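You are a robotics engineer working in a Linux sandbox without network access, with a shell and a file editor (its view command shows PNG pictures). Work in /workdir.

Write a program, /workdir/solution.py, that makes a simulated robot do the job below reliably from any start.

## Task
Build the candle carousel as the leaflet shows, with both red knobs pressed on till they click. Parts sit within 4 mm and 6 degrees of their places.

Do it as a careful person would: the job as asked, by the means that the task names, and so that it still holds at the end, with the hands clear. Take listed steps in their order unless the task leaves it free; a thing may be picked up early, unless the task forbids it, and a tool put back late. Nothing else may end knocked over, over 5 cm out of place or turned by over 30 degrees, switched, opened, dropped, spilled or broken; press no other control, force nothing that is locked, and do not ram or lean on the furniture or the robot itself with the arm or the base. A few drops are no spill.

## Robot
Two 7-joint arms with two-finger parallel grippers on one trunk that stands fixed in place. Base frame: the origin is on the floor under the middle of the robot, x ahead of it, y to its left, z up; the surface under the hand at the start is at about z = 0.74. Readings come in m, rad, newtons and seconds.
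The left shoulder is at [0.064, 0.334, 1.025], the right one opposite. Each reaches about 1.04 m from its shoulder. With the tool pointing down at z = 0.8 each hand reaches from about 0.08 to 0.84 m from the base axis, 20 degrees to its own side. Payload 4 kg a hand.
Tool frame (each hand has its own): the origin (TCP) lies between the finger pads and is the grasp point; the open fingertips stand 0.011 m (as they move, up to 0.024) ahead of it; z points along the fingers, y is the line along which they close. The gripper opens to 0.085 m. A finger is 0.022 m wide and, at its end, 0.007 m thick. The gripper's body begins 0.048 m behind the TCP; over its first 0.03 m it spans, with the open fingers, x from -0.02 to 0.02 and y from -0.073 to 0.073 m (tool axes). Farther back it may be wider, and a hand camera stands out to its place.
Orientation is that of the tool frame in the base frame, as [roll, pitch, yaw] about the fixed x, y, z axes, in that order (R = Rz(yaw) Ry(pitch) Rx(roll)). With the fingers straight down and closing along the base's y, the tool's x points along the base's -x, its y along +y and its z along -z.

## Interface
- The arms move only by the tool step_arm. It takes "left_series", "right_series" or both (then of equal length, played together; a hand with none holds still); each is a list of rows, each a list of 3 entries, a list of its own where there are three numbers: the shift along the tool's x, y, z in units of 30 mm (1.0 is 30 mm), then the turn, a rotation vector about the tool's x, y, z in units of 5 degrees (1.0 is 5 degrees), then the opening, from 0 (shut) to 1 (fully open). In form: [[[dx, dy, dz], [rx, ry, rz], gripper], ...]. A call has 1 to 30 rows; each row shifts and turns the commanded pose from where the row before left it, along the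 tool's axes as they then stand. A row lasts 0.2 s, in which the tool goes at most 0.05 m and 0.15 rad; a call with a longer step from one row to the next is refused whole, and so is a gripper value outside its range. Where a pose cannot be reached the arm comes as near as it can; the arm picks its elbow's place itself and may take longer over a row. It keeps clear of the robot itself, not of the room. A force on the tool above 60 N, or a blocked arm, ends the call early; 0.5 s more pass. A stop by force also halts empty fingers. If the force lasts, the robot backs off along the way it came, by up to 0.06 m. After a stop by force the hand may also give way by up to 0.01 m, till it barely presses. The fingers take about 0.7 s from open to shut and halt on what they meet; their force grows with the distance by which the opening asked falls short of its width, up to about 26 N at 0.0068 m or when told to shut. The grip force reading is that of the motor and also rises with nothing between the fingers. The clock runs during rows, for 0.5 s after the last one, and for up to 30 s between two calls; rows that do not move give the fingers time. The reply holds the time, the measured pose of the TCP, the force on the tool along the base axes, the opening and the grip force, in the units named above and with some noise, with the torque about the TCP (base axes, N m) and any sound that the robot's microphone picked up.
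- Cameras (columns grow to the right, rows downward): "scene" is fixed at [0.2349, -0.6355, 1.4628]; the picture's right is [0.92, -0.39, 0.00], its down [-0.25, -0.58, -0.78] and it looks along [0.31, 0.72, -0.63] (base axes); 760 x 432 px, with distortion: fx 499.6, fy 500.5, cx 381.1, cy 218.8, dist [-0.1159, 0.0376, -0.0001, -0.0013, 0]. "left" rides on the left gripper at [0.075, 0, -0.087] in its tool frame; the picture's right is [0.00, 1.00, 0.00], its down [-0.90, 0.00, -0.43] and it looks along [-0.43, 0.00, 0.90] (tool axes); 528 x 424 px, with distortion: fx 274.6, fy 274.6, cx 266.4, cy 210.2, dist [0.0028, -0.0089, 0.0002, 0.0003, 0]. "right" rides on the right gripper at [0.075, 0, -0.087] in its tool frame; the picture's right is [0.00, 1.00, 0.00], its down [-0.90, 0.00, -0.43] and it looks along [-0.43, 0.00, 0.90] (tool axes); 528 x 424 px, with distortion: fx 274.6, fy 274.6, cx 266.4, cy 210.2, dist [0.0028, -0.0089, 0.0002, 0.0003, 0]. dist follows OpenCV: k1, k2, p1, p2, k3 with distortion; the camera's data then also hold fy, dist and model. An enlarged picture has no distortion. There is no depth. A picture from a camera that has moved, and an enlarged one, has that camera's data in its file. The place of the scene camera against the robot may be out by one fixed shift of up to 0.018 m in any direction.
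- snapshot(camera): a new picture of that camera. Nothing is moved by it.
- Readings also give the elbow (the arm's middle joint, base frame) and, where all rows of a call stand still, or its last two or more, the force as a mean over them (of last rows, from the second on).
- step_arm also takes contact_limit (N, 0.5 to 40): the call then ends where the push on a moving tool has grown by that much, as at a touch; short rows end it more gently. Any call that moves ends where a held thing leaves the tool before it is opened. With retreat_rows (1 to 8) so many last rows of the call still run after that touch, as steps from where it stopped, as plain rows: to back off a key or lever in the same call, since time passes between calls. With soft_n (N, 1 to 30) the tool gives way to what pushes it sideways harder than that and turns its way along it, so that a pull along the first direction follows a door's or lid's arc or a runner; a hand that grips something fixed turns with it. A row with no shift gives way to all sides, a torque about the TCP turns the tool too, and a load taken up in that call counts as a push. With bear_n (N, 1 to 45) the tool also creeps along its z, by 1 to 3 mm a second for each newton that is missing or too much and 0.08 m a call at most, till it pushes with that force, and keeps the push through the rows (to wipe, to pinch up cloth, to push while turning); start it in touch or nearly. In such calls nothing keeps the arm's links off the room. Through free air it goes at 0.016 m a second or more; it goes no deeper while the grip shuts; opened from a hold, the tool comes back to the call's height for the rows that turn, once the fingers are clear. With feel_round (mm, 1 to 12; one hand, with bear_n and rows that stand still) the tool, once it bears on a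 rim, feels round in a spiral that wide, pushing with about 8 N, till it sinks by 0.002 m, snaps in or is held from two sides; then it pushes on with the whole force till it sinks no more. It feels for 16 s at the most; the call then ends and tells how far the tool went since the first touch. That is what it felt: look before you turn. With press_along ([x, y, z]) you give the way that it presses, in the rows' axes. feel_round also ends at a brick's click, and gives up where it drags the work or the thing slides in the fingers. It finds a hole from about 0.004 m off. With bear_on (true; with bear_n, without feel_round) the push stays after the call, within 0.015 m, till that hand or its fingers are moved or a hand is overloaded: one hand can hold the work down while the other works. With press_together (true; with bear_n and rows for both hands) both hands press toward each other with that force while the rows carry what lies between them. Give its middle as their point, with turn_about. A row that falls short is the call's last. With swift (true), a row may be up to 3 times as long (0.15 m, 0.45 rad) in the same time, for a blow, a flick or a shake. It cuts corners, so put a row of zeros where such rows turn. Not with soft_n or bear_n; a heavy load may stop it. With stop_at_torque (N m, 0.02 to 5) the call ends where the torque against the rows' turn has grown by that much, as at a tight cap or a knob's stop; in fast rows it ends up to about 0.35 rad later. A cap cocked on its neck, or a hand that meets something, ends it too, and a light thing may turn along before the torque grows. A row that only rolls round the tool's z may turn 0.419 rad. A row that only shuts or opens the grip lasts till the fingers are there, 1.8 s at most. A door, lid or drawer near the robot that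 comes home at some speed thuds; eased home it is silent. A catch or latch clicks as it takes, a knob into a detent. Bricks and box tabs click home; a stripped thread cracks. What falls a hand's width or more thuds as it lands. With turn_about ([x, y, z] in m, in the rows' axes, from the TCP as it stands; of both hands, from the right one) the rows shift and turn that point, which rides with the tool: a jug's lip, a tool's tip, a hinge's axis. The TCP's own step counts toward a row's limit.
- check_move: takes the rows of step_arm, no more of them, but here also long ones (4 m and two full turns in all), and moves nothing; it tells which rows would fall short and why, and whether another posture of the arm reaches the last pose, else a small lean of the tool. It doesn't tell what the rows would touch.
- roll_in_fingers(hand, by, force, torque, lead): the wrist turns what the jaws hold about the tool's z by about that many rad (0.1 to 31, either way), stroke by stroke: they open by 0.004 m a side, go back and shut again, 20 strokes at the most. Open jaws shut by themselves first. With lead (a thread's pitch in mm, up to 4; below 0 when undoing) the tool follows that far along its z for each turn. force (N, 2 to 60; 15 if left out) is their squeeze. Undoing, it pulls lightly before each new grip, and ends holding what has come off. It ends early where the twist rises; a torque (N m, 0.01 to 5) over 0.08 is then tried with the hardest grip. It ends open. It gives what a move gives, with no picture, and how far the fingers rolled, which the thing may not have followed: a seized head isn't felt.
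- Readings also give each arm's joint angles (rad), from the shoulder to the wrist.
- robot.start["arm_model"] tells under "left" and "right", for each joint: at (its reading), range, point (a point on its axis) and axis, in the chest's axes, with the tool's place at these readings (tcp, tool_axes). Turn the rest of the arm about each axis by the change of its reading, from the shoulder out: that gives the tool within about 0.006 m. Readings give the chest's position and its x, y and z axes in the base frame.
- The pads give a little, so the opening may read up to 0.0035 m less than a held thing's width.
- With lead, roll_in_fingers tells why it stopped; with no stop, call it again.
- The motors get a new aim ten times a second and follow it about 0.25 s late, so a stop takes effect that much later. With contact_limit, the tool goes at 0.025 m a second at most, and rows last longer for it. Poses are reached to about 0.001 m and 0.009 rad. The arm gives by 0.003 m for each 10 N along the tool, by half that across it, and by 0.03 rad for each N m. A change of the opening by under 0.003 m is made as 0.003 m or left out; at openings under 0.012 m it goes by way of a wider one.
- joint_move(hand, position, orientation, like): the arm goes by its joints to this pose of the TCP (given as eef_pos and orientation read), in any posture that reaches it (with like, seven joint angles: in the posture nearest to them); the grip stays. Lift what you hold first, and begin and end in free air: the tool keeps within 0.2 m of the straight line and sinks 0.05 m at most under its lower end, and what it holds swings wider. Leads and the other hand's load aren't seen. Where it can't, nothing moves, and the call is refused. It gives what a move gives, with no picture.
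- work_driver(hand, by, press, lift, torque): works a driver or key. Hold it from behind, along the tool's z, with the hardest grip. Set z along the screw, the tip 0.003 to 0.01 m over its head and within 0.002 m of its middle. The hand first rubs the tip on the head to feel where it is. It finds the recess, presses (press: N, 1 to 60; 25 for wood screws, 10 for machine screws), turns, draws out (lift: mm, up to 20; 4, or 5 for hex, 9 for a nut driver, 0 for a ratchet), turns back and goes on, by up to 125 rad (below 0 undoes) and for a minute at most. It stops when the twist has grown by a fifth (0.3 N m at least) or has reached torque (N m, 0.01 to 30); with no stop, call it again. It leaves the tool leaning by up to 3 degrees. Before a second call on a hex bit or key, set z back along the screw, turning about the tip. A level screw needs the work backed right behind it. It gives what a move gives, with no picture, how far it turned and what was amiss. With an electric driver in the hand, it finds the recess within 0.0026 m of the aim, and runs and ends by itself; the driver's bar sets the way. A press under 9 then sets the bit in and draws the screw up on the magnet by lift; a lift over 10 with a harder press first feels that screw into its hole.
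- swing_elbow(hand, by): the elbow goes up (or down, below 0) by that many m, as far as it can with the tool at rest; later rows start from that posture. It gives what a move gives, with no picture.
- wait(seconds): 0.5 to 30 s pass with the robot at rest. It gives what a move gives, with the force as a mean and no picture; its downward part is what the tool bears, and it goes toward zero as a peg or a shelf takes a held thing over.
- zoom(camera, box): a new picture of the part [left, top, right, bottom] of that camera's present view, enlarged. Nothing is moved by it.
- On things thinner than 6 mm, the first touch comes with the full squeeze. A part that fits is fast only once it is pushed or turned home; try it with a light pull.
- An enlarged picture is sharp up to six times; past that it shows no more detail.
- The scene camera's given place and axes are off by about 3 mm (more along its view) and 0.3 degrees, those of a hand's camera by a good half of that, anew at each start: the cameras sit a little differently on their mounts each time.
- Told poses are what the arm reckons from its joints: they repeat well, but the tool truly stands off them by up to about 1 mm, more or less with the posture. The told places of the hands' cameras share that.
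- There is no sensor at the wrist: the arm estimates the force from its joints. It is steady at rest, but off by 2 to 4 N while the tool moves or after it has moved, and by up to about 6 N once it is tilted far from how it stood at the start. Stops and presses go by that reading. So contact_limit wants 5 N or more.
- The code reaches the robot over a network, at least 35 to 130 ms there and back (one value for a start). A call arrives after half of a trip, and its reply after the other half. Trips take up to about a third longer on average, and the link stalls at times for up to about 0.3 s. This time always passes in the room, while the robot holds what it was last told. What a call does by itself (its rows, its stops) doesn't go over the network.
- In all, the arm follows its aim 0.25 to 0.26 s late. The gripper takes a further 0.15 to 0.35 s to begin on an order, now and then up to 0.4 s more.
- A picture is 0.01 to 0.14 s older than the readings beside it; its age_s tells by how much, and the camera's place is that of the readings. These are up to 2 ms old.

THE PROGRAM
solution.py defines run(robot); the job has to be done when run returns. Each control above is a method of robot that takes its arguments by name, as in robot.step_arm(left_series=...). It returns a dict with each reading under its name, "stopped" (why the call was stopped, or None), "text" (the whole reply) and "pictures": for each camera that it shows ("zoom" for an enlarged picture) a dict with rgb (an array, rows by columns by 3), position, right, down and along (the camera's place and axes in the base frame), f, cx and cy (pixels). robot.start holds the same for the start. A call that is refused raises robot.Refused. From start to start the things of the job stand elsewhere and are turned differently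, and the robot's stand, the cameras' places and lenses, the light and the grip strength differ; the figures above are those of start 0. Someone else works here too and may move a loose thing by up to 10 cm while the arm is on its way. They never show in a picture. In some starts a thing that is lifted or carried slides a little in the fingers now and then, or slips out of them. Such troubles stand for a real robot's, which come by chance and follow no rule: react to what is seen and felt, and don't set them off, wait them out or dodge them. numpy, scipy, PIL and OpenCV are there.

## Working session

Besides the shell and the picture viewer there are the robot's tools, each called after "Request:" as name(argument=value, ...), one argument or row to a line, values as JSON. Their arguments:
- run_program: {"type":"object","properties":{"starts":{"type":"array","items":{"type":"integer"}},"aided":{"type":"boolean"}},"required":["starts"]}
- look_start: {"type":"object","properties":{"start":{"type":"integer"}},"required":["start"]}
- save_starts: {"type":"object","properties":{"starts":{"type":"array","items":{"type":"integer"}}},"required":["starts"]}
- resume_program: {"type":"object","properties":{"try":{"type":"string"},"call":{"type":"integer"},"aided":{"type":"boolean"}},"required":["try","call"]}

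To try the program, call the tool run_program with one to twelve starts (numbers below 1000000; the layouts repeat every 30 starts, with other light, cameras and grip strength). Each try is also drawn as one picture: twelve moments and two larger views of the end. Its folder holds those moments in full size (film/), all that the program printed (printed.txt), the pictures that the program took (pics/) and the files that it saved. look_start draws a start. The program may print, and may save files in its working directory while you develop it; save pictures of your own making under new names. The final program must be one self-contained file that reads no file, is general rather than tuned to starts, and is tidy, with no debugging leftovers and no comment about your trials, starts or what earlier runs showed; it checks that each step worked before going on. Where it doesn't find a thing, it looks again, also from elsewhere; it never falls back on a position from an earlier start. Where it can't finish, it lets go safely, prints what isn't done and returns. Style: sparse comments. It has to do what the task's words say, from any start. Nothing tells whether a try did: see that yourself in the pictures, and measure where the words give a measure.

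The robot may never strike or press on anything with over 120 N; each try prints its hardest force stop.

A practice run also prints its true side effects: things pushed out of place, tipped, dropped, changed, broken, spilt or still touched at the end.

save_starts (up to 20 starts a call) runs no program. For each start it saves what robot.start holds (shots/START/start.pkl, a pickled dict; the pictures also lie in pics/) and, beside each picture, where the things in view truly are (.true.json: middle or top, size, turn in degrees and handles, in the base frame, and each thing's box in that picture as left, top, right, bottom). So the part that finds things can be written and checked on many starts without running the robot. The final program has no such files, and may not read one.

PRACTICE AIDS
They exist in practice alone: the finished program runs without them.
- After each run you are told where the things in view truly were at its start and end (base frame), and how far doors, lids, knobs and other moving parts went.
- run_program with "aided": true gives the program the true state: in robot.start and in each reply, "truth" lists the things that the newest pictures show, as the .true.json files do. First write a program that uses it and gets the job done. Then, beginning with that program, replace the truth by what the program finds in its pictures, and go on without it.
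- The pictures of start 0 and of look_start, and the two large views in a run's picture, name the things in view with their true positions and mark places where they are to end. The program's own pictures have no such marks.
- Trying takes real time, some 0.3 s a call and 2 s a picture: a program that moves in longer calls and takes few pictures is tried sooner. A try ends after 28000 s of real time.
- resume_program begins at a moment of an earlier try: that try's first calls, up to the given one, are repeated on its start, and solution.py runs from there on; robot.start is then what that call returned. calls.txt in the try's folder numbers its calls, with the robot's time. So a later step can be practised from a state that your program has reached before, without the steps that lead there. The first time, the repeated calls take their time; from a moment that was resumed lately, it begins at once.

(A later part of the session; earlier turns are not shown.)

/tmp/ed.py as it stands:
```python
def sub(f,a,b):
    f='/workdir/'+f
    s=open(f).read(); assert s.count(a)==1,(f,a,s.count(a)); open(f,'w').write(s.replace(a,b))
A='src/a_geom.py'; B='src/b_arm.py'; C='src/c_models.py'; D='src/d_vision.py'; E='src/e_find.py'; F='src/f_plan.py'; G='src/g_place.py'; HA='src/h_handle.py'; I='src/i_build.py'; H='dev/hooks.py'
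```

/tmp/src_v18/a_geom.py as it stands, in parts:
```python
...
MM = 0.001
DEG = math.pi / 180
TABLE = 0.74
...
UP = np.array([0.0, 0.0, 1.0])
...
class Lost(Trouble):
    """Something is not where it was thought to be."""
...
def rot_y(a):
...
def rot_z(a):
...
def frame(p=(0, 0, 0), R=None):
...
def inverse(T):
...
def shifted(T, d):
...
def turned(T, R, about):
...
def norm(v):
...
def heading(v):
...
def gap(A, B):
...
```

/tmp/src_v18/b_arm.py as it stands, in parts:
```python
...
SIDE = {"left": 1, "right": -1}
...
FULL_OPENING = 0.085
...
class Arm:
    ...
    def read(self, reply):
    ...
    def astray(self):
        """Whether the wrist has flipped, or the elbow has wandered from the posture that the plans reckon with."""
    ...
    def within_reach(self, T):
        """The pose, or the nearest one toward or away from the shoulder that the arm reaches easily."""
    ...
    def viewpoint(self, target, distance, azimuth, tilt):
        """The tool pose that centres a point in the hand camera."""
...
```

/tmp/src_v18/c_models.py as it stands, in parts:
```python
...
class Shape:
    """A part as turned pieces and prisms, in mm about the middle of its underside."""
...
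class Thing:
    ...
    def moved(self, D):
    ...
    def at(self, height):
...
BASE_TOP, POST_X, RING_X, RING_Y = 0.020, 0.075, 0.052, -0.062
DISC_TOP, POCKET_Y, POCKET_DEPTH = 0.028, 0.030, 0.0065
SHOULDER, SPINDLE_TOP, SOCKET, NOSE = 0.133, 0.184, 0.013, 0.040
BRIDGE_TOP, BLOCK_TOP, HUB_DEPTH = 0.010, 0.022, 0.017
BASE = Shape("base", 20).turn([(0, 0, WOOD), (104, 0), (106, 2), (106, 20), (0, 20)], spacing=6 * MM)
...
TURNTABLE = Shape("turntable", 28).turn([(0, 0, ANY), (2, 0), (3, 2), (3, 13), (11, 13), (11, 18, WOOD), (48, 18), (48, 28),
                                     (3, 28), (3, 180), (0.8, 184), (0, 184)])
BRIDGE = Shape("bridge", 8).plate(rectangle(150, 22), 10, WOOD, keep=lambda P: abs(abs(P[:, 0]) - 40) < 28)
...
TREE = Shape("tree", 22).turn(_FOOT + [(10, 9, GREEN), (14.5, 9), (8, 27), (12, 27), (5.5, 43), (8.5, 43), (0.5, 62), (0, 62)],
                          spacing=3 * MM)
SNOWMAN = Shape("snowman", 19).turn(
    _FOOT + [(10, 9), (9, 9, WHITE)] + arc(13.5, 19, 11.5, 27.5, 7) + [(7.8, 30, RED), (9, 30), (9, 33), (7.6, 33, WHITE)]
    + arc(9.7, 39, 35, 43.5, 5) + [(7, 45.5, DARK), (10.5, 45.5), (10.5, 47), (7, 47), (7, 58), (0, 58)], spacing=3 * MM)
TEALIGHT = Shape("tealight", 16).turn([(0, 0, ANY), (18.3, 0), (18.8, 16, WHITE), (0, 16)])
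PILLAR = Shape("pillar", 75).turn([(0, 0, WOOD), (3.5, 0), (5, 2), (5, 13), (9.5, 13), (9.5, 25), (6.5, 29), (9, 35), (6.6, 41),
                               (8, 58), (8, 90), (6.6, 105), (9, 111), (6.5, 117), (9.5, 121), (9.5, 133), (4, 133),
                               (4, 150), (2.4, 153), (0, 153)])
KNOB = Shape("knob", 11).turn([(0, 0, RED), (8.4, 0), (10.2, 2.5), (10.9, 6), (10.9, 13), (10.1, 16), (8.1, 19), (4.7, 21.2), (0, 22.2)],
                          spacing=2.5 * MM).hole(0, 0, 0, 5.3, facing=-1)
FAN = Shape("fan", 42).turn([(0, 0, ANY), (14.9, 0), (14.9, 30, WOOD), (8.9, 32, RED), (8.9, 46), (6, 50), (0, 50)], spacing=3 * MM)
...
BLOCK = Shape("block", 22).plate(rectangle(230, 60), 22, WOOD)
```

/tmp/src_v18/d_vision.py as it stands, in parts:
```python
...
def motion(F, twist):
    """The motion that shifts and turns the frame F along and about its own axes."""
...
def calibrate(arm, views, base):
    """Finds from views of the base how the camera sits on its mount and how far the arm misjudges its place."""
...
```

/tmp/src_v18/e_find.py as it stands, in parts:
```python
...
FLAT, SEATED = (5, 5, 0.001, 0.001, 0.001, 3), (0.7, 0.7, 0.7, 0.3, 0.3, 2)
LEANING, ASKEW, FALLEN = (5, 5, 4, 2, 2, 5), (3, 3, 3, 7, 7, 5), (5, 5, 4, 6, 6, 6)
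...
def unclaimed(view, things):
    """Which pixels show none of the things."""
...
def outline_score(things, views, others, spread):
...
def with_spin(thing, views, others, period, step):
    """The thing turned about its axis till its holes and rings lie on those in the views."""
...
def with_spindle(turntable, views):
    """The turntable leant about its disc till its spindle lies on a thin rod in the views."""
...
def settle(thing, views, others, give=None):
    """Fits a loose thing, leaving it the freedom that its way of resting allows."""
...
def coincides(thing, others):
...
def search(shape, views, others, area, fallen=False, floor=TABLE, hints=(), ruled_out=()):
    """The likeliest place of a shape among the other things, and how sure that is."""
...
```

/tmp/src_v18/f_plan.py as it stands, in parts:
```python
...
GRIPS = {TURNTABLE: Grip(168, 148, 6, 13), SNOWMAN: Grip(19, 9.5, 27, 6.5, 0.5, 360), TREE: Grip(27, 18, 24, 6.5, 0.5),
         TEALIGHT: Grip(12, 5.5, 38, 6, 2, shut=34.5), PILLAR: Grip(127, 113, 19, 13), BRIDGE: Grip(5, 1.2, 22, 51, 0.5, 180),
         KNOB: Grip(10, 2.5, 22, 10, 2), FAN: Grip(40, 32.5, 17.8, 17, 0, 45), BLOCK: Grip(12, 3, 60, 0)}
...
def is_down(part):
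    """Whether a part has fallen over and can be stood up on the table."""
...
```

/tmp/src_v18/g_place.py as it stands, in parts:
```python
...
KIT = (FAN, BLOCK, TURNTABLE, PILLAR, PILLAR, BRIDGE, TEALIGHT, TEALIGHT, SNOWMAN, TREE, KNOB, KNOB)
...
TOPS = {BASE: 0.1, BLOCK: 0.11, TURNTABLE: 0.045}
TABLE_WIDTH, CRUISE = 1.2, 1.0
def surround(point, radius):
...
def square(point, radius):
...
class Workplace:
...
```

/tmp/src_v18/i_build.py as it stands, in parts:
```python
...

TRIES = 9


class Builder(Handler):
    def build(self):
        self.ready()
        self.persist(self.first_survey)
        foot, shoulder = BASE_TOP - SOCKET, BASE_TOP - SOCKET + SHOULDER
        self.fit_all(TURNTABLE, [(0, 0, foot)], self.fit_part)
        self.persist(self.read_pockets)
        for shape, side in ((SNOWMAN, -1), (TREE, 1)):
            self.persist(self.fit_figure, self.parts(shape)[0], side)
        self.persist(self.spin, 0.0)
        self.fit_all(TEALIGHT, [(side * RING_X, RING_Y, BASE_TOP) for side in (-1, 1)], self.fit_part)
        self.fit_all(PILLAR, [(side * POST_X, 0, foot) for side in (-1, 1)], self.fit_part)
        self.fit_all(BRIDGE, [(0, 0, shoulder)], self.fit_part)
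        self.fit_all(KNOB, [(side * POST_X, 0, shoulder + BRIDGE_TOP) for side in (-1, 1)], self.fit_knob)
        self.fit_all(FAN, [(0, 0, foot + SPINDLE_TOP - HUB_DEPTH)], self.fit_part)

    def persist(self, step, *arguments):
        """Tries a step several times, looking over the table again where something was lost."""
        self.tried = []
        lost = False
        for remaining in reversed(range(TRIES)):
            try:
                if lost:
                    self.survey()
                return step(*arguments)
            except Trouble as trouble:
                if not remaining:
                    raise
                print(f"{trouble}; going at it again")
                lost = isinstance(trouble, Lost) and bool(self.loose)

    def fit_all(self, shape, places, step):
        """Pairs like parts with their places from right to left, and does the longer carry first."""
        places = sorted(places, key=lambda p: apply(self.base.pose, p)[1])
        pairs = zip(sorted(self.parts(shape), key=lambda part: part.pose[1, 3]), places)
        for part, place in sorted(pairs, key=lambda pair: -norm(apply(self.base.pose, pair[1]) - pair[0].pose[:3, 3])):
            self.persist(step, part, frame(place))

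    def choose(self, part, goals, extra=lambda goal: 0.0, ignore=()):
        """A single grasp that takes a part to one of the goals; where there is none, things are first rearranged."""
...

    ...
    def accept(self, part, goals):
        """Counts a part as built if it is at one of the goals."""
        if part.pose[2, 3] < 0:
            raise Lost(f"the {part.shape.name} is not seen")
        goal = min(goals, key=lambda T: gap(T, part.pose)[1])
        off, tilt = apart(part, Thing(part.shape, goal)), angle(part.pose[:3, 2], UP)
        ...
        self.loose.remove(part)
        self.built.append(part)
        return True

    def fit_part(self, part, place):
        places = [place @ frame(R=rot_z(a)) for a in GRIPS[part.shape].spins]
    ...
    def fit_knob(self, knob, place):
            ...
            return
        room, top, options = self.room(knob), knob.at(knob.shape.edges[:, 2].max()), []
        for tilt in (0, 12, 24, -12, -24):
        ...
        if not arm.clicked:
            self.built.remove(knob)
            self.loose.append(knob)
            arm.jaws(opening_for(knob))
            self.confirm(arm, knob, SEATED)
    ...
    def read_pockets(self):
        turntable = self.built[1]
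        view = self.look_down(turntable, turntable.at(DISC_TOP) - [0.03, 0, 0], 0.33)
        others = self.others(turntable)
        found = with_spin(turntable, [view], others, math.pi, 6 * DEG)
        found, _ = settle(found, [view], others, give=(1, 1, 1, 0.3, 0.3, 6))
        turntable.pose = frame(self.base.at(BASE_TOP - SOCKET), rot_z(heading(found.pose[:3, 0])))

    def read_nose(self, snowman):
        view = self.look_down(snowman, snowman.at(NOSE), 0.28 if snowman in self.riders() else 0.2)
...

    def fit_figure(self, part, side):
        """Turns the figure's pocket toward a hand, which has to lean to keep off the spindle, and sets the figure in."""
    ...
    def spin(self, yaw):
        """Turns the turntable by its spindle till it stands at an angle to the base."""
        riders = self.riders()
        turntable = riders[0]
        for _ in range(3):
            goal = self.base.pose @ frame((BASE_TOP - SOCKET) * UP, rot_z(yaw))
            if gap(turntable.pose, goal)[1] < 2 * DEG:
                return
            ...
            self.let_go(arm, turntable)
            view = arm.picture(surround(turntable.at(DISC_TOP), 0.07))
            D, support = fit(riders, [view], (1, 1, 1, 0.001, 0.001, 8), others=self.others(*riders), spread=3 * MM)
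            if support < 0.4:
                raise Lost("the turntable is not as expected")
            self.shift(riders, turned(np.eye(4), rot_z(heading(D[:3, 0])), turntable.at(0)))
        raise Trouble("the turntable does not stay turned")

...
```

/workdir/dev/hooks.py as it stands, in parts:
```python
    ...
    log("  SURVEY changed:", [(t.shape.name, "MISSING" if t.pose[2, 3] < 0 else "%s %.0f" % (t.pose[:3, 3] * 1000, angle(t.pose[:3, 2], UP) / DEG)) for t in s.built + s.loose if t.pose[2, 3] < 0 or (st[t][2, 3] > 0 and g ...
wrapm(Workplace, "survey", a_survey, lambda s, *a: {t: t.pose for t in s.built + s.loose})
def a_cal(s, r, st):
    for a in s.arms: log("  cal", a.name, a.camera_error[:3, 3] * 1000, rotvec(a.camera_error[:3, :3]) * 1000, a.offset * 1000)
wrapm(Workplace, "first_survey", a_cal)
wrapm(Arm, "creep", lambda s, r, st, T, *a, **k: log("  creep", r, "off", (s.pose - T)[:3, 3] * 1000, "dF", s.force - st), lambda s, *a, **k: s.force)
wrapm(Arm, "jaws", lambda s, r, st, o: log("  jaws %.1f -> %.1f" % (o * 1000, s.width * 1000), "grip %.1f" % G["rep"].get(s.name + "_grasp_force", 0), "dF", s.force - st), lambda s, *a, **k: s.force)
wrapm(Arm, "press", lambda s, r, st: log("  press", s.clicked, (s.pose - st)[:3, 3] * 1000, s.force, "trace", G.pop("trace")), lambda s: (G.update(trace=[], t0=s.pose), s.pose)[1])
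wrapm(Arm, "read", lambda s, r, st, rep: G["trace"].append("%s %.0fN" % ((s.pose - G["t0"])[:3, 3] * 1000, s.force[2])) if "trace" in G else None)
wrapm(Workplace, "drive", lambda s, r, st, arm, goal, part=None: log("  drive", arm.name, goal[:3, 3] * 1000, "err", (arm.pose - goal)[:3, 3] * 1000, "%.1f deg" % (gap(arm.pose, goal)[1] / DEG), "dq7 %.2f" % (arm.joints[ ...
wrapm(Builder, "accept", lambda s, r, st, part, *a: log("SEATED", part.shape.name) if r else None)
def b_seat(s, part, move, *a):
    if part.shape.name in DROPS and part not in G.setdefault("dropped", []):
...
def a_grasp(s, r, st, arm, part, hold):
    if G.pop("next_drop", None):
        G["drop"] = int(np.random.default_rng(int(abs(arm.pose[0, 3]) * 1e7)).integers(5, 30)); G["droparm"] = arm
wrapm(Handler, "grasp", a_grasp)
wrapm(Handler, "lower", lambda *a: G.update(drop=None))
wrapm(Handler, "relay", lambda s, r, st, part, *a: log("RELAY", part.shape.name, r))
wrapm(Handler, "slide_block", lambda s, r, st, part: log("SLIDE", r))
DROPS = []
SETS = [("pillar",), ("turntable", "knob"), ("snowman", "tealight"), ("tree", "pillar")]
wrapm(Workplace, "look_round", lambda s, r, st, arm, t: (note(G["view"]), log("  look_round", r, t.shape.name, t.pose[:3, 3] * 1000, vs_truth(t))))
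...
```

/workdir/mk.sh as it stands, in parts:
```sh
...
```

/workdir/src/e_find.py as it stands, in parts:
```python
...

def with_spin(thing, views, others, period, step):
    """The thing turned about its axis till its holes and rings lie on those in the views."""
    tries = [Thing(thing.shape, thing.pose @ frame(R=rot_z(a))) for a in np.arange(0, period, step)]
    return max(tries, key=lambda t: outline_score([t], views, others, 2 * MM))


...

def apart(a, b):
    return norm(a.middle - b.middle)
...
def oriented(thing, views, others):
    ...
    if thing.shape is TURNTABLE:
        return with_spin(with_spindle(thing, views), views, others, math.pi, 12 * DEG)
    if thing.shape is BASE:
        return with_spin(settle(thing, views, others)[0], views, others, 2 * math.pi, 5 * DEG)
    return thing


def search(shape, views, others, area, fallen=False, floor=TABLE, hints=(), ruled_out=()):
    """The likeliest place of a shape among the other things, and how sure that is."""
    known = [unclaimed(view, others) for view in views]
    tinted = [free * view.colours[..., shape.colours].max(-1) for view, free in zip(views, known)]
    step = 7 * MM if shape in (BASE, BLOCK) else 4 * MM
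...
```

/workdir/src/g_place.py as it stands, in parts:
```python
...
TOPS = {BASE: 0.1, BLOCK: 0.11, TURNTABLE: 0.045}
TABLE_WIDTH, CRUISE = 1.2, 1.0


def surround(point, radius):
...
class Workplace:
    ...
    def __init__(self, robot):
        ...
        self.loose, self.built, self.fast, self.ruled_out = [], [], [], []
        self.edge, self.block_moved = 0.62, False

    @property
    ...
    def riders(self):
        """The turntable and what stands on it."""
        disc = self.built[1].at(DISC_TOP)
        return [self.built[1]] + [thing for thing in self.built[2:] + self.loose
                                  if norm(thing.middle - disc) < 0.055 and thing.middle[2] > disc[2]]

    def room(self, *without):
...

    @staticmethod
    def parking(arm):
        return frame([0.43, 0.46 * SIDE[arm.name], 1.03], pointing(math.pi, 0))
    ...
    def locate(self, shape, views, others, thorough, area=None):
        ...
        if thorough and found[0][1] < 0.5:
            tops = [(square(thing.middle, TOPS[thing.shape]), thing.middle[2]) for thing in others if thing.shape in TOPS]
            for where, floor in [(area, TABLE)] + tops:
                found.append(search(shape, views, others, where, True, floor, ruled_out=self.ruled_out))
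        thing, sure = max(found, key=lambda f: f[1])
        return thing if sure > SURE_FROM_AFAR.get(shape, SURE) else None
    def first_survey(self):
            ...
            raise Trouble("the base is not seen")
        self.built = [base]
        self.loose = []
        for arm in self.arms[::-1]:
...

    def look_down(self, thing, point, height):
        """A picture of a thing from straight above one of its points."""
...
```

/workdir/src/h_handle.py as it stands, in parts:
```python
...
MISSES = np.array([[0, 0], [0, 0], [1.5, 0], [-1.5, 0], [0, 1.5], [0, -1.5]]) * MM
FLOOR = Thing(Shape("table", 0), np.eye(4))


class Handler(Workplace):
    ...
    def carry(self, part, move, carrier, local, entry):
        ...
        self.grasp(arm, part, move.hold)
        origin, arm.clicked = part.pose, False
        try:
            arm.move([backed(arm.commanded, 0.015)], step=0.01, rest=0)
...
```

```bash
cd /workdir; cat > /tmp/e1.py <<'EOF'
from ed import *
# ---- finding
sub(E, '''def with_spin(thing, views, others, period, step):
    """The thing turned about its axis till its holes and rings lie on those in the views."""
    tries = [Thing(thing.shape, thing.pose @ frame(R=rot_z(a))) for a in np.arange(0, period, step)]
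    return max(tries, key=lambda t: outline_score([t], views, others, 2 * MM))
''', '''def best_spin(things, views, others, period, step):
    """The turn about the first thing's axis that lays the group's holes and outline best on those in the views."""
    tries = [motion(things[0].pose, a * np.eye(6)[5]) for a in np.arange(0, period, step)]
    return max(tries, key=lambda D: outline_score([thing.moved(D) for thing in things], views, others, 2 * MM))
''')
sub(E, '''        return with_spin(with_spindle(thing, views), views, others, math.pi, 12 * DEG)
    if thing.shape is BASE:
        return with_spin(settle(thing, views, others)[0], views, others, 2 * math.pi, 5 * DEG)
''', '''        thing = with_spindle(thing, views)
        return thing.moved(best_spin([thing], views, others, math.pi, 12 * DEG))
    if thing.shape is BASE:
        thing = settle(thing, views, others)[0]
        return thing.moved(best_spin([thing], views, others, 2 * math.pi, 5 * DEG))
''')
sub(E, '''def apart(a, b):''', '''def with_lean(knob, views, others):
    """The knob, which looks much alike from all sides, turned about its middle the way that fits the views best."""
    middle = settle(knob, views, others, FALLEN)[0].middle
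    turns = [rot_z(a * DEG) @ rot_y(lean * DEG) for lean in range(60, 181, 20) for a in range(0, 360, 20)]
    tries = [Thing(KNOB, frame(middle - R[:, 2] * KNOB.middle, R)) for R in turns]
    tries.sort(key=lambda thing: -outline_score([thing], views, others, MM))
    upright = Thing(KNOB, frame(middle - KNOB.middle * UP))
    return max([settle(upright, views, others, (3, 3, 3, 0.001, 0.001, 3))] + [settle(thing, views, others, ASKEW) for thing in tries[:4]],
               key=lambda found: found[1])


def apart(a, b):''')
sub(E, '''    known = [unclaimed(view, others) for view in views]
    tinted''', '''    known = [unclaimed(view, [other for other in others if other is not under]) for view in views]
    floor = TABLE if under is None else under.middle[2]
    tinted''')
sub(E, '''fallen=False, floor=TABLE, hints=()''', '''fallen=False, under=None, hints=()''')
sub(E, '''    """The likeliest place of a shape among the other things, and how sure that is."""''',
 '''    """The likeliest place of a shape among the other things, on the table or on one of them, and how sure that is."""''')

# ---- workplace
sub(G, '''        self.edge, self.block_moved = 0.62, False
''', '''        self.turntable, self.aim = None, FLOOR
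        self.edge, self.block_moved = 0.62, False
''')
sub(G, '''TABLE_WIDTH, CRUISE = 1.2, 1.0
''', '''TABLE_WIDTH, CRUISE = 1.2, 1.0
FLOOR, UNSEEN = Thing(Shape("table", 0), np.eye(4)), frame([0, 0, -1])
''')
sub(HA, '''FLOOR = Thing(Shape("table", 0), np.eye(4))
''', '')
sub(G, '''        disc = self.built[1].at(DISC_TOP)
        return [self.built[1]] + [thing for thing in self.built[2:] + self.loose
                                  if norm(thing.middle - disc) < 0.055 and thing.middle[2] > disc[2]]
''', '''        disc = self.turntable.at(DISC_TOP)
        return [self.turntable] + [thing for thing in self.others(self.turntable)
                                   if norm(thing.middle - disc) < 0.055 and thing.middle[2] > disc[2]]
''')
sub(G, '''            tops = [(square(thing.middle, TOPS[thing.shape]), thing.middle[2]) for thing in others if thing.shape in TOPS]
            for where, floor in [(area, TABLE)] + tops:
                found.append(search(shape, views, others, where, True, floor, ruled_out=self.ruled_out))
''', '''            hints = [self.aim.pose] if self.aim.shape is shape else []
            found.append(search(shape, views, others, area, True, ruled_out=self.ruled_out))
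            for under in (thing for thing in others if thing.shape in TOPS):
                top = square(under.middle, TOPS[under.shape])
                found.append(search(shape, views, others, top, True, under, hints, self.ruled_out))
''')
s = open('/workdir/' + G).read()
a, b = s.index("        self.built = [base]\n"), s.index("    @staticmethod\n    def shift")
s = s[:a] + '''        self.built, self.loose = [base], []
        for arm in self.arms[::-1]:
            base.pose = calibrate(arm, self.circle(base, arm), base)
        self.loose = [Thing(shape, UNSEEN) for shape in KIT]
        self.turntable = self.parts(TURNTABLE)[0]
        self.find_loose(views)

    def circle(self, thing, arm=None):
        """Pictures of a thing from all round."""
        middle, views = thing.middle, []
        arm = arm or min(self.arms, key=lambda a: norm(a.shoulder - middle))
        arm.opening, ahead = FULL_OPENING, heading(middle - arm.shoulder)
        for azimuth, tilt, distance in ((180, -25, 0.33), (100, 5, 0.29), (40, 25, 0.34), (-40, 25, 0.34), (-100, 5, 0.29)):
            T = arm.viewpoint(middle, distance, ahead + SIDE[arm.name] * azimuth * DEG, tilt * DEG)
            with suppress(Trouble):
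                self.travel(arm, arm.within_reach(shifted(T, max(0, CRUISE - T[2, 3]) * UP)))
                views.append(arm.picture(np.vstack([thing.points, surround(middle, 0.035)])))
        return views

    def survey(self):
        """Looks over the table and round the carousel, and finds again whatever has moved."""
        views = self.overview()
        if self.track(views, self.loose) < 0.4:
            base = self.locate(BASE, views, [], False)
            if base is None:
                raise Lost("the base is not seen")
            self.shift(self.built, base.pose @ inverse(self.base.pose))
        close = self.circle(self.base)
        self.track(close, self.loose)
        if self.turntable in self.built:
            riders = [thing for thing in self.riders() if thing in self.built]
            self.shift(riders, best_spin(riders, close, self.others(*riders), 2 * math.pi, 6 * DEG))
            self.read_spin(close)
        views += close
        self.find_loose(views)
        for part in self.built[1:]:
            if part not in self.fast and recheck(part, close, self.others(part), SEATED)[1] < 0.5:
                found = self.locate(part.shape, views, self.others(part), True)
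                if found and apart(found, part) > 6 * MM:
                    part.pose = found.pose
                    self.loosen(part)

    def loosen(self, part):
        self.built.remove(part)
        self.loose.append(part)

    def find_loose(self, views):
        """Finds the loose things, taking further views from elsewhere while one is missing."""
        missing = []
        for thing in self.loose:
            found, support = recheck(thing, views, self.others(thing))
            if support > 0.65 and not coincides(found, self.ruled_out + self.others(thing)):
                thing.pose = found.pose
            else:
                missing.append(thing)
        for further in (None, (0.6, 0.0, (0.3, 0.0)), (0.45, -30 * DEG, (0.5, 0.25))):
            if further and any(thing.shape is not BLOCK for thing in missing):
                views += self.overview(*further)
            for thing in list(missing):
                found = self.locate(thing.shape, views, self.others(*missing), len(missing) < 4 or further)
                if found:
                    thing.pose = found.pose
                    missing.remove(thing)
        for thing in missing:
            thing.pose = UNSEEN
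            self.ruled_out = [other for other in self.ruled_out if other.shape is not thing.shape]

''' + s[b:]
open('/workdir/' + G, 'w').write(s)
sub(G, '''    def look_down(self, thing''', '''    def read_spin(self, views):
        """Fits the turn of the seated turntable to the views; returns how well they bear it out."""
        riders = self.riders()
        D, support = fit(riders, views, (1, 1, 1, 0.001, 0.001, 8), others=self.others(*riders), spread=3 * MM)
        if support > 0.4:
            self.shift(riders, turned(np.eye(4), rot_z(heading(D[:3, 0])), self.turntable.at(0)))
        return support

    def look_down(self, thing''')
sub(HA, '''        origin, arm.clicked = part.pose, False
''', '''        origin, arm.clicked, self.aim = part.pose, False, Thing(part.shape, carrier.pose @ local)
''')

# ---- builder
s = open('/workdir/' + I).read()
a, b = s.index("TRIES = 9"), s.index("    def choose(")
s = s[:a] + '''TRIES = 9
FOOT = BASE_TOP - SOCKET
FIGURES = (SNOWMAN, TREE)
# In the leaflet's order; the figures' places are on the turntable, the others on the base.
PLACES = {TURNTABLE: [(0, 0, FOOT)],
          SNOWMAN: [(0, -POCKET_Y, DISC_TOP - POCKET_DEPTH)],
          TREE: [(0, POCKET_Y, DISC_TOP - POCKET_DEPTH)],
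          TEALIGHT: [(-RING_X, RING_Y, BASE_TOP), (RING_X, RING_Y, BASE_TOP)],
          PILLAR: [(-POST_X, 0, FOOT), (POST_X, 0, FOOT)],
          BRIDGE: [(0, 0, FOOT + SHOULDER)],
          KNOB: [(-POST_X, 0, FOOT + SHOULDER + BRIDGE_TOP), (POST_X, 0, FOOT + SHOULDER + BRIDGE_TOP)],
          FAN: [(0, 0, FOOT + SPINDLE_TOP - HUB_DEPTH)]}


class Builder(Handler):
    def __init__(self, robot):
        super().__init__(robot)
        self.tried, self.failures = [], Counter()

    def build(self):
        """Works through the steps. After a mishap it goes on with what is left, first looking again if something was lost."""
        self.ready()
        steps, lost = [], False
        while True:
            try:
                if not steps:
                    self.first_survey()
                    steps = [step for shape in PLACES for step in self.pairs(shape)]
                elif lost:
                    self.survey()
                lost = False
                for part, place in steps:
                    self.do_step(part, place)
                return
            except Trouble as trouble:
                lost = lost or isinstance(trouble, Lost)
                progress = len(self.built) + len(self.fast)
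                self.failures[progress] += 1
                if self.failures[progress] == TRIES:
                    raise
                print(f"{trouble}; going at it again")

    def pairs(self, shape):
        """Pairs like parts with their places from right to left, the longer carry first."""
        places = sorted(map(frame, PLACES[shape]), key=lambda place: (self.base.pose @ place)[1, 3])
        pairs = zip(sorted(self.parts(shape), key=lambda part: part.pose[1, 3]), places)
        return sorted(pairs, key=lambda pair: -gap(pair[0].pose, self.base.pose @ pair[1])[0])

    def do_step(self, part, place):
        if part in self.loose:
            if part.pose is UNSEEN:
                raise Lost(f"the {part.shape.name} is not seen")
            places = [place @ frame(R=rot_z(a)) for a in GRIPS[part.shape].spins]
            (self.fit_figure if part.shape in FIGURES else self.fit_part)(part, places)
        if part.shape is KNOB and part not in self.fast:
            self.press_home(part)

''' + s[b:]
a, b = s.index("    def fit_part("), s.index("        room, top, options = self.room(knob)")
s = s[:a] + '''    def fit_part(self, part, places):
        if self.turntable in self.built:
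            self.spin(0.0)
        if part.shape is KNOB and self.failures:
            part.pose = with_lean(part, self.circle(part), self.others(part))[0].pose
        goals = [self.base.pose @ place for place in places]
        if not self.accept(part, goals):
            move = self.choose(part, goals)
            self.seat(part, move, self.base, places[move.goal])

    def press_home(self, knob):
        """Presses a knob onto its pin with the tips of the shut fingers."""
''' + s[b:]
open('/workdir/' + I, 'w').write(s)
sub(I, '''        if part.pose[2, 3] < 0:
            raise Lost(f"the {part.shape.name} is not seen")
''', '')
sub(I, '''        self.built.append(part)
        return True
''', '''        self.built.append(part)
        self.tried = []
        return True
''')
sub(I, '''            self.built.remove(knob)
            self.loose.append(knob)
''', '''            self.loosen(knob)
''')
sub(I, '''        turntable = self.built[1]
        view = self.look_down(turntable, turntable.at(DISC_TOP) - [0.03, 0, 0], 0.33)
        others = self.others(turntable)
        found = with_spin(turntable, [view], others, math.pi, 6 * DEG)
        found, _ = settle(found, [view], others, give=(1, 1, 1, 0.3, 0.3, 6))
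        turntable.pose = frame(self.base.at(BASE_TOP - SOCKET), rot_z(heading(found.pose[:3, 0])))
''', '''        turntable = self.turntable
        view = self.look_down(turntable, turntable.at(DISC_TOP) - [0.03, 0, 0], 0.33)
        others = self.others(turntable)
        found = turntable.moved(best_spin([turntable], [view], others, math.pi, 6 * DEG))
        found, _ = settle(found, [view], others, give=(1, 1, 1, 0.3, 0.3, 6))
        turntable.pose = frame(self.base.at(FOOT), rot_z(heading(found.pose[:3, 0])))
''')
sub(I, '''    def fit_figure(self, part, side):''', '''    def fit_figure(self, part, places):''')
sub(I, '''        turntable = self.built[1]
        places = [frame([0, side * POCKET_Y, DISC_TOP - POCKET_DEPTH], rot_z(a)) for a in GRIPS[part.shape].spins]
        if part.shape is SNOWMAN and part.pose[2, 2] > 0.8 and part.pose[2, 3] > 0:
            self.read_nose(part)
        if self.accept(part, [turntable.pose @ T for T in places]):
            return
        riders = [thing for thing in self.riders()[1:] if thing in self.built]
''', '''        turntable = self.turntable
        riders = [thing for thing in self.built if thing.shape in FIGURES]
        if not riders:
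            self.read_pockets()
        if part.shape is SNOWMAN and not is_down(part):
            self.read_nose(part)
        if self.accept(part, [turntable.pose @ place for place in places]):
            return
''')
sub(I, '''        riders = self.riders()
        turntable = riders[0]
        for _ in range(3):
            goal = self.base.pose @ frame((BASE_TOP - SOCKET) * UP, rot_z(yaw))
''', '''        turntable, riders = self.turntable, self.riders()
        for _ in range(3):
            goal = self.base.pose @ frame(FOOT * UP, rot_z(yaw))
''')
sub(I, '''            view = arm.picture(surround(turntable.at(DISC_TOP), 0.07))
            D, support = fit(riders, [view], (1, 1, 1, 0.001, 0.001, 8), others=self.others(*riders), spread=3 * MM)
            if support < 0.4:
                raise Lost("the turntable is not as expected")
            self.shift(riders, turned(np.eye(4), rot_z(heading(D[:3, 0])), turntable.at(0)))
''', '''            if self.read_spin([arm.picture(surround(turntable.at(DISC_TOP), 0.07))]) < 0.4:
                raise Lost("the turntable is not as expected")
''')

# ---- hooks
sub(H, '''lambda s, r, st, part, *a: log("RELAY"''', '''lambda s, r, st, part, *a, **k: log("RELAY"''')
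sub(H, '''wrapm(Workplace, "survey", a_survey, lambda s, *a: {t: t.pose for t in s.built + s.loose})''',
'''wrapm(Workplace, "survey", a_survey, lambda s, *a: {t: t.pose for t in s.built + s.loose})
_recheck = recheck
def recheck(thing, views, others, give=None, *a):
    r = _recheck(thing, views, others, give, *a)
    if give is SEATED and len(views) > 1: log("  built check", thing.shape.name, "%.2f" % r[1], (r[0].middle - thing.middle) * 1000)
    return r
_with_lean = with_lean
def with_lean(*a):
    r = _with_lean(*a); log("  LEAN %.2f" % r[1], vs_truth(r[0])); return r
wrapm(Workplace, "read_spin", lambda s, r, st, v: log("  read_spin %.2f" % r, vs_truth(s.turntable)))
wrapm(Workplace, "straighten", lambda s, r, st, arm: log("STRAIGHTENED", arm.name, st[1], arm.joints) if st[0] else None, lambda s, arm: (arm.astray(), arm.joints))''')
sub(H, '''def a_cal(s, r, st):
''', '''def a_cal(s, r, st):
    a_survey(s, r, {t: UNSEEN for t in s.built + s.loose})
''')
sub(H, '''        G["drop"] = int(np.random.default_rng(int(abs(arm.pose[0, 3]) * 1e7)).integers(5, 30)); G["droparm"] = arm
''', '''        rng = np.random.default_rng(int(abs(arm.pose[0, 3]) * 1e7)); G["droparm"] = arm
        if NEAR: G["near"] = max(0.001, rng.uniform(-0.03, 0.11))
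        else: G["drop"] = int(rng.integers(5, 30))
def b_play(arm, poses, *a, **k):
    if G.get("near") and arm.held:
        B = G["B"]; seat = B.aim.pose @ inverse(arm.hold)
        close = [i for i, T in enumerate(poses) if norm((T - seat)[:2, 3]) < G["near"] and (G["near"] > 0.002 or T[2, 3] - seat[2, 3] < GRIPS[arm.held.shape].entry + 0.023)]
        if close: log("DROP near %.0f mm, height %.0f" % (G["near"] * 1000, (poses[close[0]] - seat)[2, 3] * 1000)); G["drop"] = close[0]; G["near"] = None
wrapm(Arm, "play", None, b_play)
NEAR = True
''')
sub(H, '''wrapm(Handler, "lower", lambda *a: G.update(drop=None))''', '''wrapm(Handler, "lower", lambda *a: G.update(drop=None, near=None))''')
sub(H, '''SETS = [("pillar",), ("turntable", "knob"), ("snowman", "tealight"), ("tree", "pillar")]''',
 '''SETS = [("pillar", "knob"), ("turntable", "knob"), ("snowman", "tealight", "bridge"), ("tree", "pillar", "fan")]''')
EOF
PYTHONPATH=/tmp python3 /tmp/e1.py && ./mk.sh; grep -n "with_spin\b\|with_spin(" src/*.py dev/hooks.py
```

```text
(no output)
```

Request:
run_program(
  starts=[42,45,46,47,48,49],
  aided=true,
)

```text
start 42: the simulator could not run this start; take another

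start 45: the program ran to its end; ended at 1604 s after 675 calls; force stops 0; side effects: none; picture: runs/021_start45/film.png
truly, at the start (base frame, m): carousel base middle [0.598, 0.174, 0.753], turned -88.0 degrees; carousel turntable middle [0.621, -0.07, 0.828], turned 72.0 degrees; turned fir tree middle [0.624, -0.326, 0.771], turned 141.0 degrees; turned snowman middle [0.501, -0.342, 0.769], turned -52.0 degrees; carousel pillar middle [0.696, -0.162, 0.825], turned -90.0 degrees; carousel pillar middle [0.695, -0.222, 0.825], turned -90.0 degrees; carousel bridge middle [0.49, 0.512, 0.745], turned 89.0 degrees; carousel fan middle [0.648, 0.448, 0.765], turned -74.0 degrees; carousel tealight middle [0.44, 0.335, 0.748], turned -132.0 degrees; carousel tealight middle [0.482, 0.011, 0.748], turned -10.0 degrees; ball knob middle [0.446, 0.148, 0.751], turned -23.0 degrees; ball knob middle [0.544, -0.075, 0.751], turned 163.0 degrees; spindle block middle [0.696, -0.132, 0.751], turned -90.0 degrees; box leaflet middle [0.861, -0.08, 0.873], turned 90.0 degrees; carousel leaflet middle [0.888, 0.371, 0.873], turned -90.0 degrees
truly, at the end (base frame, m): carousel base middle [0.598, 0.174, 0.753], turned -88.0 degrees; carousel turntable middle [0.598, 0.174, 0.84], turned 77.0 degrees; turned fir tree middle [0.475, 0.148, 0.76], turned 72.0 degrees; turned snowman middle [0.627, 0.167, 0.798], turned 77.0 degrees; carousel pillar middle [0.696, -0.162, 0.825], turned -90.0 degrees; carousel pillar middle [0.695, -0.222, 0.825], turned -90.0 degrees; carousel bridge middle [0.49, 0.512, 0.745], turned 89.0 degrees; carousel fan middle [0.648, 0.448, 0.765], turned -74.0 degrees; carousel tealight middle [0.44, 0.335, 0.748],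 turned -132.0 degrees; carousel tealight middle [0.482, 0.011, 0.748], turned -10.0 degrees; ball knob middle [0.443, 0.148, 0.751], turned -28.0 degrees; ball knob middle [0.544, -0.075, 0.751], turned 163.0 degrees
the tree has slipped out of the fingers; going at it again
the tree is not seen; going at it again
the tree is not seen; going at it again
the tree is not seen; going at it again
the tree is not seen; going at it again
the tree is not seen; going at it again
the tree is not seen; going at it again
the tree is not seen; going at it again
Stopping: the tree is not seen. Not done: a fan is not in place; a pillar is not in place; a pillar is not in place; a bridge is not in place; a tealight is not in place; a tealight is not in place; a tree is not in place; a knob is not in place; a knob is not in place.

start 46: the program ran to its end; ended at 1822 s after 719 calls; force stops 0; side effects: none; picture: runs/021_start46/film.png
truly, at the start (base frame, m): carousel base middle [0.639, -0.011, 0.753], turned -88.0 degrees; carousel turntable middle [0.536, -0.289, 0.832], turned 81.0 degrees; turned fir tree middle [0.594, -0.471, 0.771], turned 136.0 degrees; turned snowman middle [0.441, -0.217, 0.769], turned 0.0 degrees; carousel pillar middle [0.681, -0.297, 0.825], turned -79.0 degrees; carousel pillar middle [0.692, -0.355, 0.825], turned -79.0 degrees; carousel bridge middle [0.491, 0.235, 0.745], turned 77.0 degrees; carousel fan middle [0.645, 0.215, 0.765], turned -81.0 degrees; carousel tealight middle [0.441, -0.028, 0.748], turned -7.0 degrees; carousel tealight middle [0.443, 0.045, 0.748], turned 134.0 degrees; ball knob middle [0.545, -0.185, 0.751], turned 103.0 degrees; ball knob middle [0.412, -0.293, 0.751], turned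 -62.0 degrees; spindle block middle [0.675, -0.267, 0.751], turned -79.0 degrees; carousel leaflet middle [0.879, 0.185, 0.873], turned -91.0 degrees; box leaflet middle [0.861, -0.28, 0.873], turned 90.0 degrees
truly, at the end (base frame, m): carousel base middle [0.639, -0.011, 0.753], turned -88.0 degrees; carousel turntable middle [0.639, -0.01, 0.84], turned 93.0 degrees; turned snowman middle [0.609, -0.011, 0.798], turned -88.0 degrees; carousel pillar middle [0.582, 0.009, 0.775], turned -47.0 degrees; carousel pillar middle [0.692, -0.355, 0.825], turned -79.0 degrees; carousel bridge middle [0.491, 0.235, 0.745], turned 77.0 degrees; carousel fan middle [0.645, 0.215, 0.765], turned -81.0 degrees; carousel tealight middle [0.579, -0.064, 0.768], turned 8.0 degrees; carousel tealight middle [0.575, 0.04, 0.768], turned 122.0 degrees; ball knob middle [0.545, -0.185, 0.751], turned 103.0 degrees; ball knob middle [0.412, -0.293, 0.751], turned -62.0 degrees; spindle block middle [0.675, -0.267, 0.751], turned -79.0 degrees
truly, parts that move: brown pizza box right side turns from 90 (shut) to 0 (open) degrees: 0 at the start, 0 to 0 on the way, 0 at the end; brown pizza box right lid wing turns from 90 (shut) to 0 (open) degrees: 0 at the start, 0 to 0 on the way, 0 at the end
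the pillar has slipped out of the fingers; going at it again
the pillar is not seen; going at it again
the pillar is not seen; going at it again
the pillar is not seen; going at it again
the pillar is not seen; going at it again
the pillar is not seen; going at it again
the pillar is not seen; going at it again
the pillar is not seen; going at it again
Stopping: there is no way to take hold of the pillar. Not done: a fan is not in place; a pillar is not in place; a pillar is not in place; a bridge is not in place; a knob is not in place; a knob is not in place.

start 47: the program ran to its end; ended at 1652 s after 719 calls; force stops 0; side effects: none; picture: runs/021_start47/film.png
truly, at the start (base frame, m): carousel base middle [0.636, 0.07, 0.753], turned -87.0 degrees; carousel turntable middle [0.562, -0.133, 0.827], turned -156.0 degrees; turned fir tree middle [0.444, 0.144, 0.771], turned 76.0 degrees; turned snowman middle [0.49, -0.287, 0.769], turned 166.0 degrees; carousel pillar middle [0.653, -0.255, 0.825], turned -90.0 degrees; carousel pillar middle [0.652, -0.315, 0.825], turned -90.0 degrees; carousel bridge middle [0.468, 0.293, 0.745], turned -77.0 degrees; carousel fan middle [0.642, 0.307, 0.765], turned 166.0 degrees; carousel tealight middle [0.465, 0.047, 0.748], turned 88.0 degrees; carousel tealight middle [0.575, -0.263, 0.748], turned -64.0 degrees; ball knob middle [0.463, -0.036, 0.751], turned -174.0 degrees; ball knob middle [0.675, -0.4, 0.751], turned -149.0 degrees; spindle block middle [0.653, -0.225, 0.751], turned -90.0 degrees
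truly, at the end (base frame, m): carousel base middle [0.636, 0.07, 0.753], turned -87.0 degrees; carousel turntable middle [0.637, 0.07, 0.84], turned 92.0 degrees; turned fir tree middle [0.667, 0.071, 0.8], turned 0.0 degrees; turned snowman middle [0.607, 0.069, 0.798], turned -88.0 degrees; carousel pillar middle [0.653, -0.255, 0.825], turned -90.0 degrees; carousel pillar middle [0.652, -0.315, 0.825], turned -90.0 degrees; carousel bridge middle [0.468, 0.293, 0.745], turned -77.0 degrees; carousel fan middle [0.642, 0.307, 0.765], turned 166.0 degrees; carousel tealight middle [0.522, 0.104, 0.758], turned 83.0 degrees; carousel tealight middle [0.577, 0.015, 0.768], turned -30.0 degrees; ball knob middle [0.463, -0.036, 0.751], turned -174.0 degrees; ball knob middle [0.675, -0.4, 0.751], turned -149.0 degrees; spindle block middle [0.653, -0.225, 0.751], turned -90.0 degrees
truly, parts that move: brown pizza box right back ear turns from 90 (shut) to 0 (open) degrees: 0 at the start, 0 to 0 on the way, 0 at the end; brown pizza box right side turns from 90 (shut) to 0 (open) degrees: 0 at the start, 0 to 0 on the way, 0 at the end
the snowman has slipped out of the fingers; going at it again
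room had to be made round the snowman; going at it again
the snowman had to be righted; going at it again
the tealight has slipped out of the fingers; going at it again
the tealight has slipped out of the fingers; going at it again
there is no way to take hold of the tealight; going at it again
there is no way to take hold of the tealight; going at it again
there is no way to take hold of the tealight; going at it again
there is no way to take hold of the tealight; going at it again
there is no way to take hold of the tealight; going at it again
there is no way to take hold of the tealight; going at it again
the tealight is not seen; going at it again
Stopping: there is no way to take hold of the tealight. Not done: a fan is not in place; a pillar is not in place; a pillar is not in place; a bridge is not in place; a tealight is not in place; a knob is not in place; a knob is not in place.

start 48: the program ran to its end; ended at 843 s after 404 calls; force stops 0; side effects: none; picture: runs/021_start48/film.png
truly, at the start (base frame, m): carousel base middle [0.622, 0.022, 0.753], turned -87.0 degrees; carousel turntable middle [0.654, -0.223, 0.842], turned -63.0 degrees; turned fir tree middle [0.544, -0.376, 0.771], turned 98.0 degrees; turned snowman middle [0.438, -0.28, 0.769], turned -108.0 degrees; carousel pillar middle [0.65, -0.313, 0.825], turned -93.0 degrees; carousel pillar middle [0.647, -0.373, 0.825], turned -93.0 degrees; carousel bridge middle [0.5, 0.333, 0.745], turned -86.0 degrees; carousel fan middle [0.641, 0.245, 0.765], turned 180.0 degrees; carousel tealight middle [0.458, -0.015, 0.748], turned 32.0 degrees; carousel tealight middle [0.513, -0.252, 0.748], turned 158.0 degrees; ball knob middle [0.473, -0.07, 0.751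], turned 173.0 degrees; ball knob middle [0.458, -0.421, 0.751], turned -121.0 degrees; carousel leaflet middle [0.884, 0.229, 0.873], turned -92.0 degrees; spindle block middle [0.651, -0.283, 0.751], turned -93.0 degrees
truly, at the end (base frame, m): carousel base middle [0.622, 0.022, 0.753], turned -87.0 degrees; carousel turntable middle [0.623, 0.022, 0.84], turned 122.0 degrees; turned fir tree middle [0.544, -0.376, 0.771], turned 98.0 degrees; turned snowman middle [0.638, -0.049, 0.772], turned 121.0 degrees; carousel pillar middle [0.65, -0.313, 0.825], turned -93.0 degrees; carousel pillar middle [0.647, -0.373, 0.825], turned -93.0 degrees; carousel bridge middle [0.5, 0.333, 0.745], turned -86.0 degrees; carousel fan middle [0.641, 0.245, 0.765], turned 180.0 degrees; carousel tealight middle [0.458, -0.015, 0.748], turned 32.0 degrees; carousel tealight middle [0.513, -0.252, 0.748], turned 158.0 degrees; ball knob middle [0.473, -0.07, 0.751], turned 173.0 degrees; ball knob middle [0.458, -0.421, 0.751], turned -121.0 degrees; spindle block middle [0.651, -0.283, 0.751], turned -93.0 degrees
the snowman has slipped out of the fingers; going at it again
there is no way to take hold of the snowman; going at it again
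there is no way to take hold of the snowman; going at it again
there is no way to take hold of the snowman; going at it again
there is no way to take hold of the snowman; going at it again
there is no way to take hold of the snowman; going at it again
there is no way to take hold of the snowman; going at it again
there is no way to take hold of the snowman; going at it again
Stopping: there is no way to take hold of the snowman. Not done: a fan is not in place; a pillar is not in place; a pillar is not in place; a bridge is not in place; a tealight is not in place; a tealight is not in place; a snowman is not in place; a tree is not in place; a knob is not in place; a knob is not in place.

start 49: the program ran to its end; ended at 838 s after 395 calls; force stops 0; side effects: none; picture: runs/021_start49/film.png
truly, at the start (base frame, m): carousel base middle [0.62, 0.045, 0.753], turned -84.0 degrees; carousel turntable middle [0.663, -0.42, 0.832], turned -113.0 degrees; turned fir tree middle [0.46, -0.435, 0.771], turned -38.0 degrees; turned snowman middle [0.722, -0.19, 0.769], turned -1.0 degrees; carousel pillar middle [0.66, -0.265, 0.825], turned -90.0 degrees; carousel pillar middle [0.66, -0.325, 0.825], turned -90.0 degrees; carousel bridge middle [0.457, 0.272, 0.745], turned 58.0 degrees; carousel fan middle [0.652, 0.407, 0.765], turned 156.0 degrees; carousel tealight middle [0.591, 0.248, 0.748], turned -64.0 degrees; carousel tealight middle [0.436, 0.101, 0.748], turned 139.0 degrees; ball knob middle [0.506, -0.188, 0.751], turned 13.0 degrees; ball knob middle [0.577, -0.154, 0.751], turned 126.0 degrees; spindle block middle [0.66, -0.235, 0.751], turned -90.0 degrees; carousel leaflet middle [0.887, 0.268, 0.873], turned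 -90.0 degrees
truly, at the end (base frame, m): carousel base middle [0.62, 0.045, 0.753], turned -84.0 degrees; carousel turntable middle [0.62, 0.045, 0.84], turned 64.0 degrees; turned fir tree middle [0.46, -0.435, 0.771], turned -38.0 degrees; turned snowman middle [0.556, 0.065, 0.774], turned 143.0 degrees; carousel bridge middle [0.457, 0.272, 0.745], turned 58.0 degrees; carousel fan middle [0.652, 0.407, 0.765], turned 156.0 degrees; carousel tealight middle [0.591, 0.248, 0.748], turned -64.0 degrees; carousel tealight middle [0.436, 0.101, 0.748], turned 139.0 degrees; ball knob middle [0.506, -0.188, 0.751], turned 13.0 degrees; ball knob middle [0.577, -0.154, 0.751], turned 126.0 degrees; spindle block middle [0.66, -0.235, 0.751], turned -90.0 degrees
truly, parts that move: brown pizza box right lid wing turns from 90 (shut) to 0 (open) degrees: 0 at the start, 0 to 0 on the way, 0 at the end; brown pizza box right back ear turns from 90 (shut) to 0 (open) degrees: 0 at the start, 0 to 0 on the way, 0 at the end
the snowman had to be set down anew; going at it again
the snowman has slipped out of the fingers; going at it again
there is no way to take hold of the snowman; going at it again
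there is no way to take hold of the snowman; going at it again
there is no way to take hold of the snowman; going at it again
there is no way to take hold of the snowman; going at it again
there is no way to take hold of the snowman; going at it again
there is no way to take hold of the snowman; going at it again
Stopping: there is no way to take hold of the snowman. Not done: a fan is not in place; a pillar is not in place; a pillar is not in place; a bridge is not in place; a tealight is not in place; a tealight is not in place; a snowman is not in place; a tree is not in place; a knob is not in place; a knob is not in place.
```

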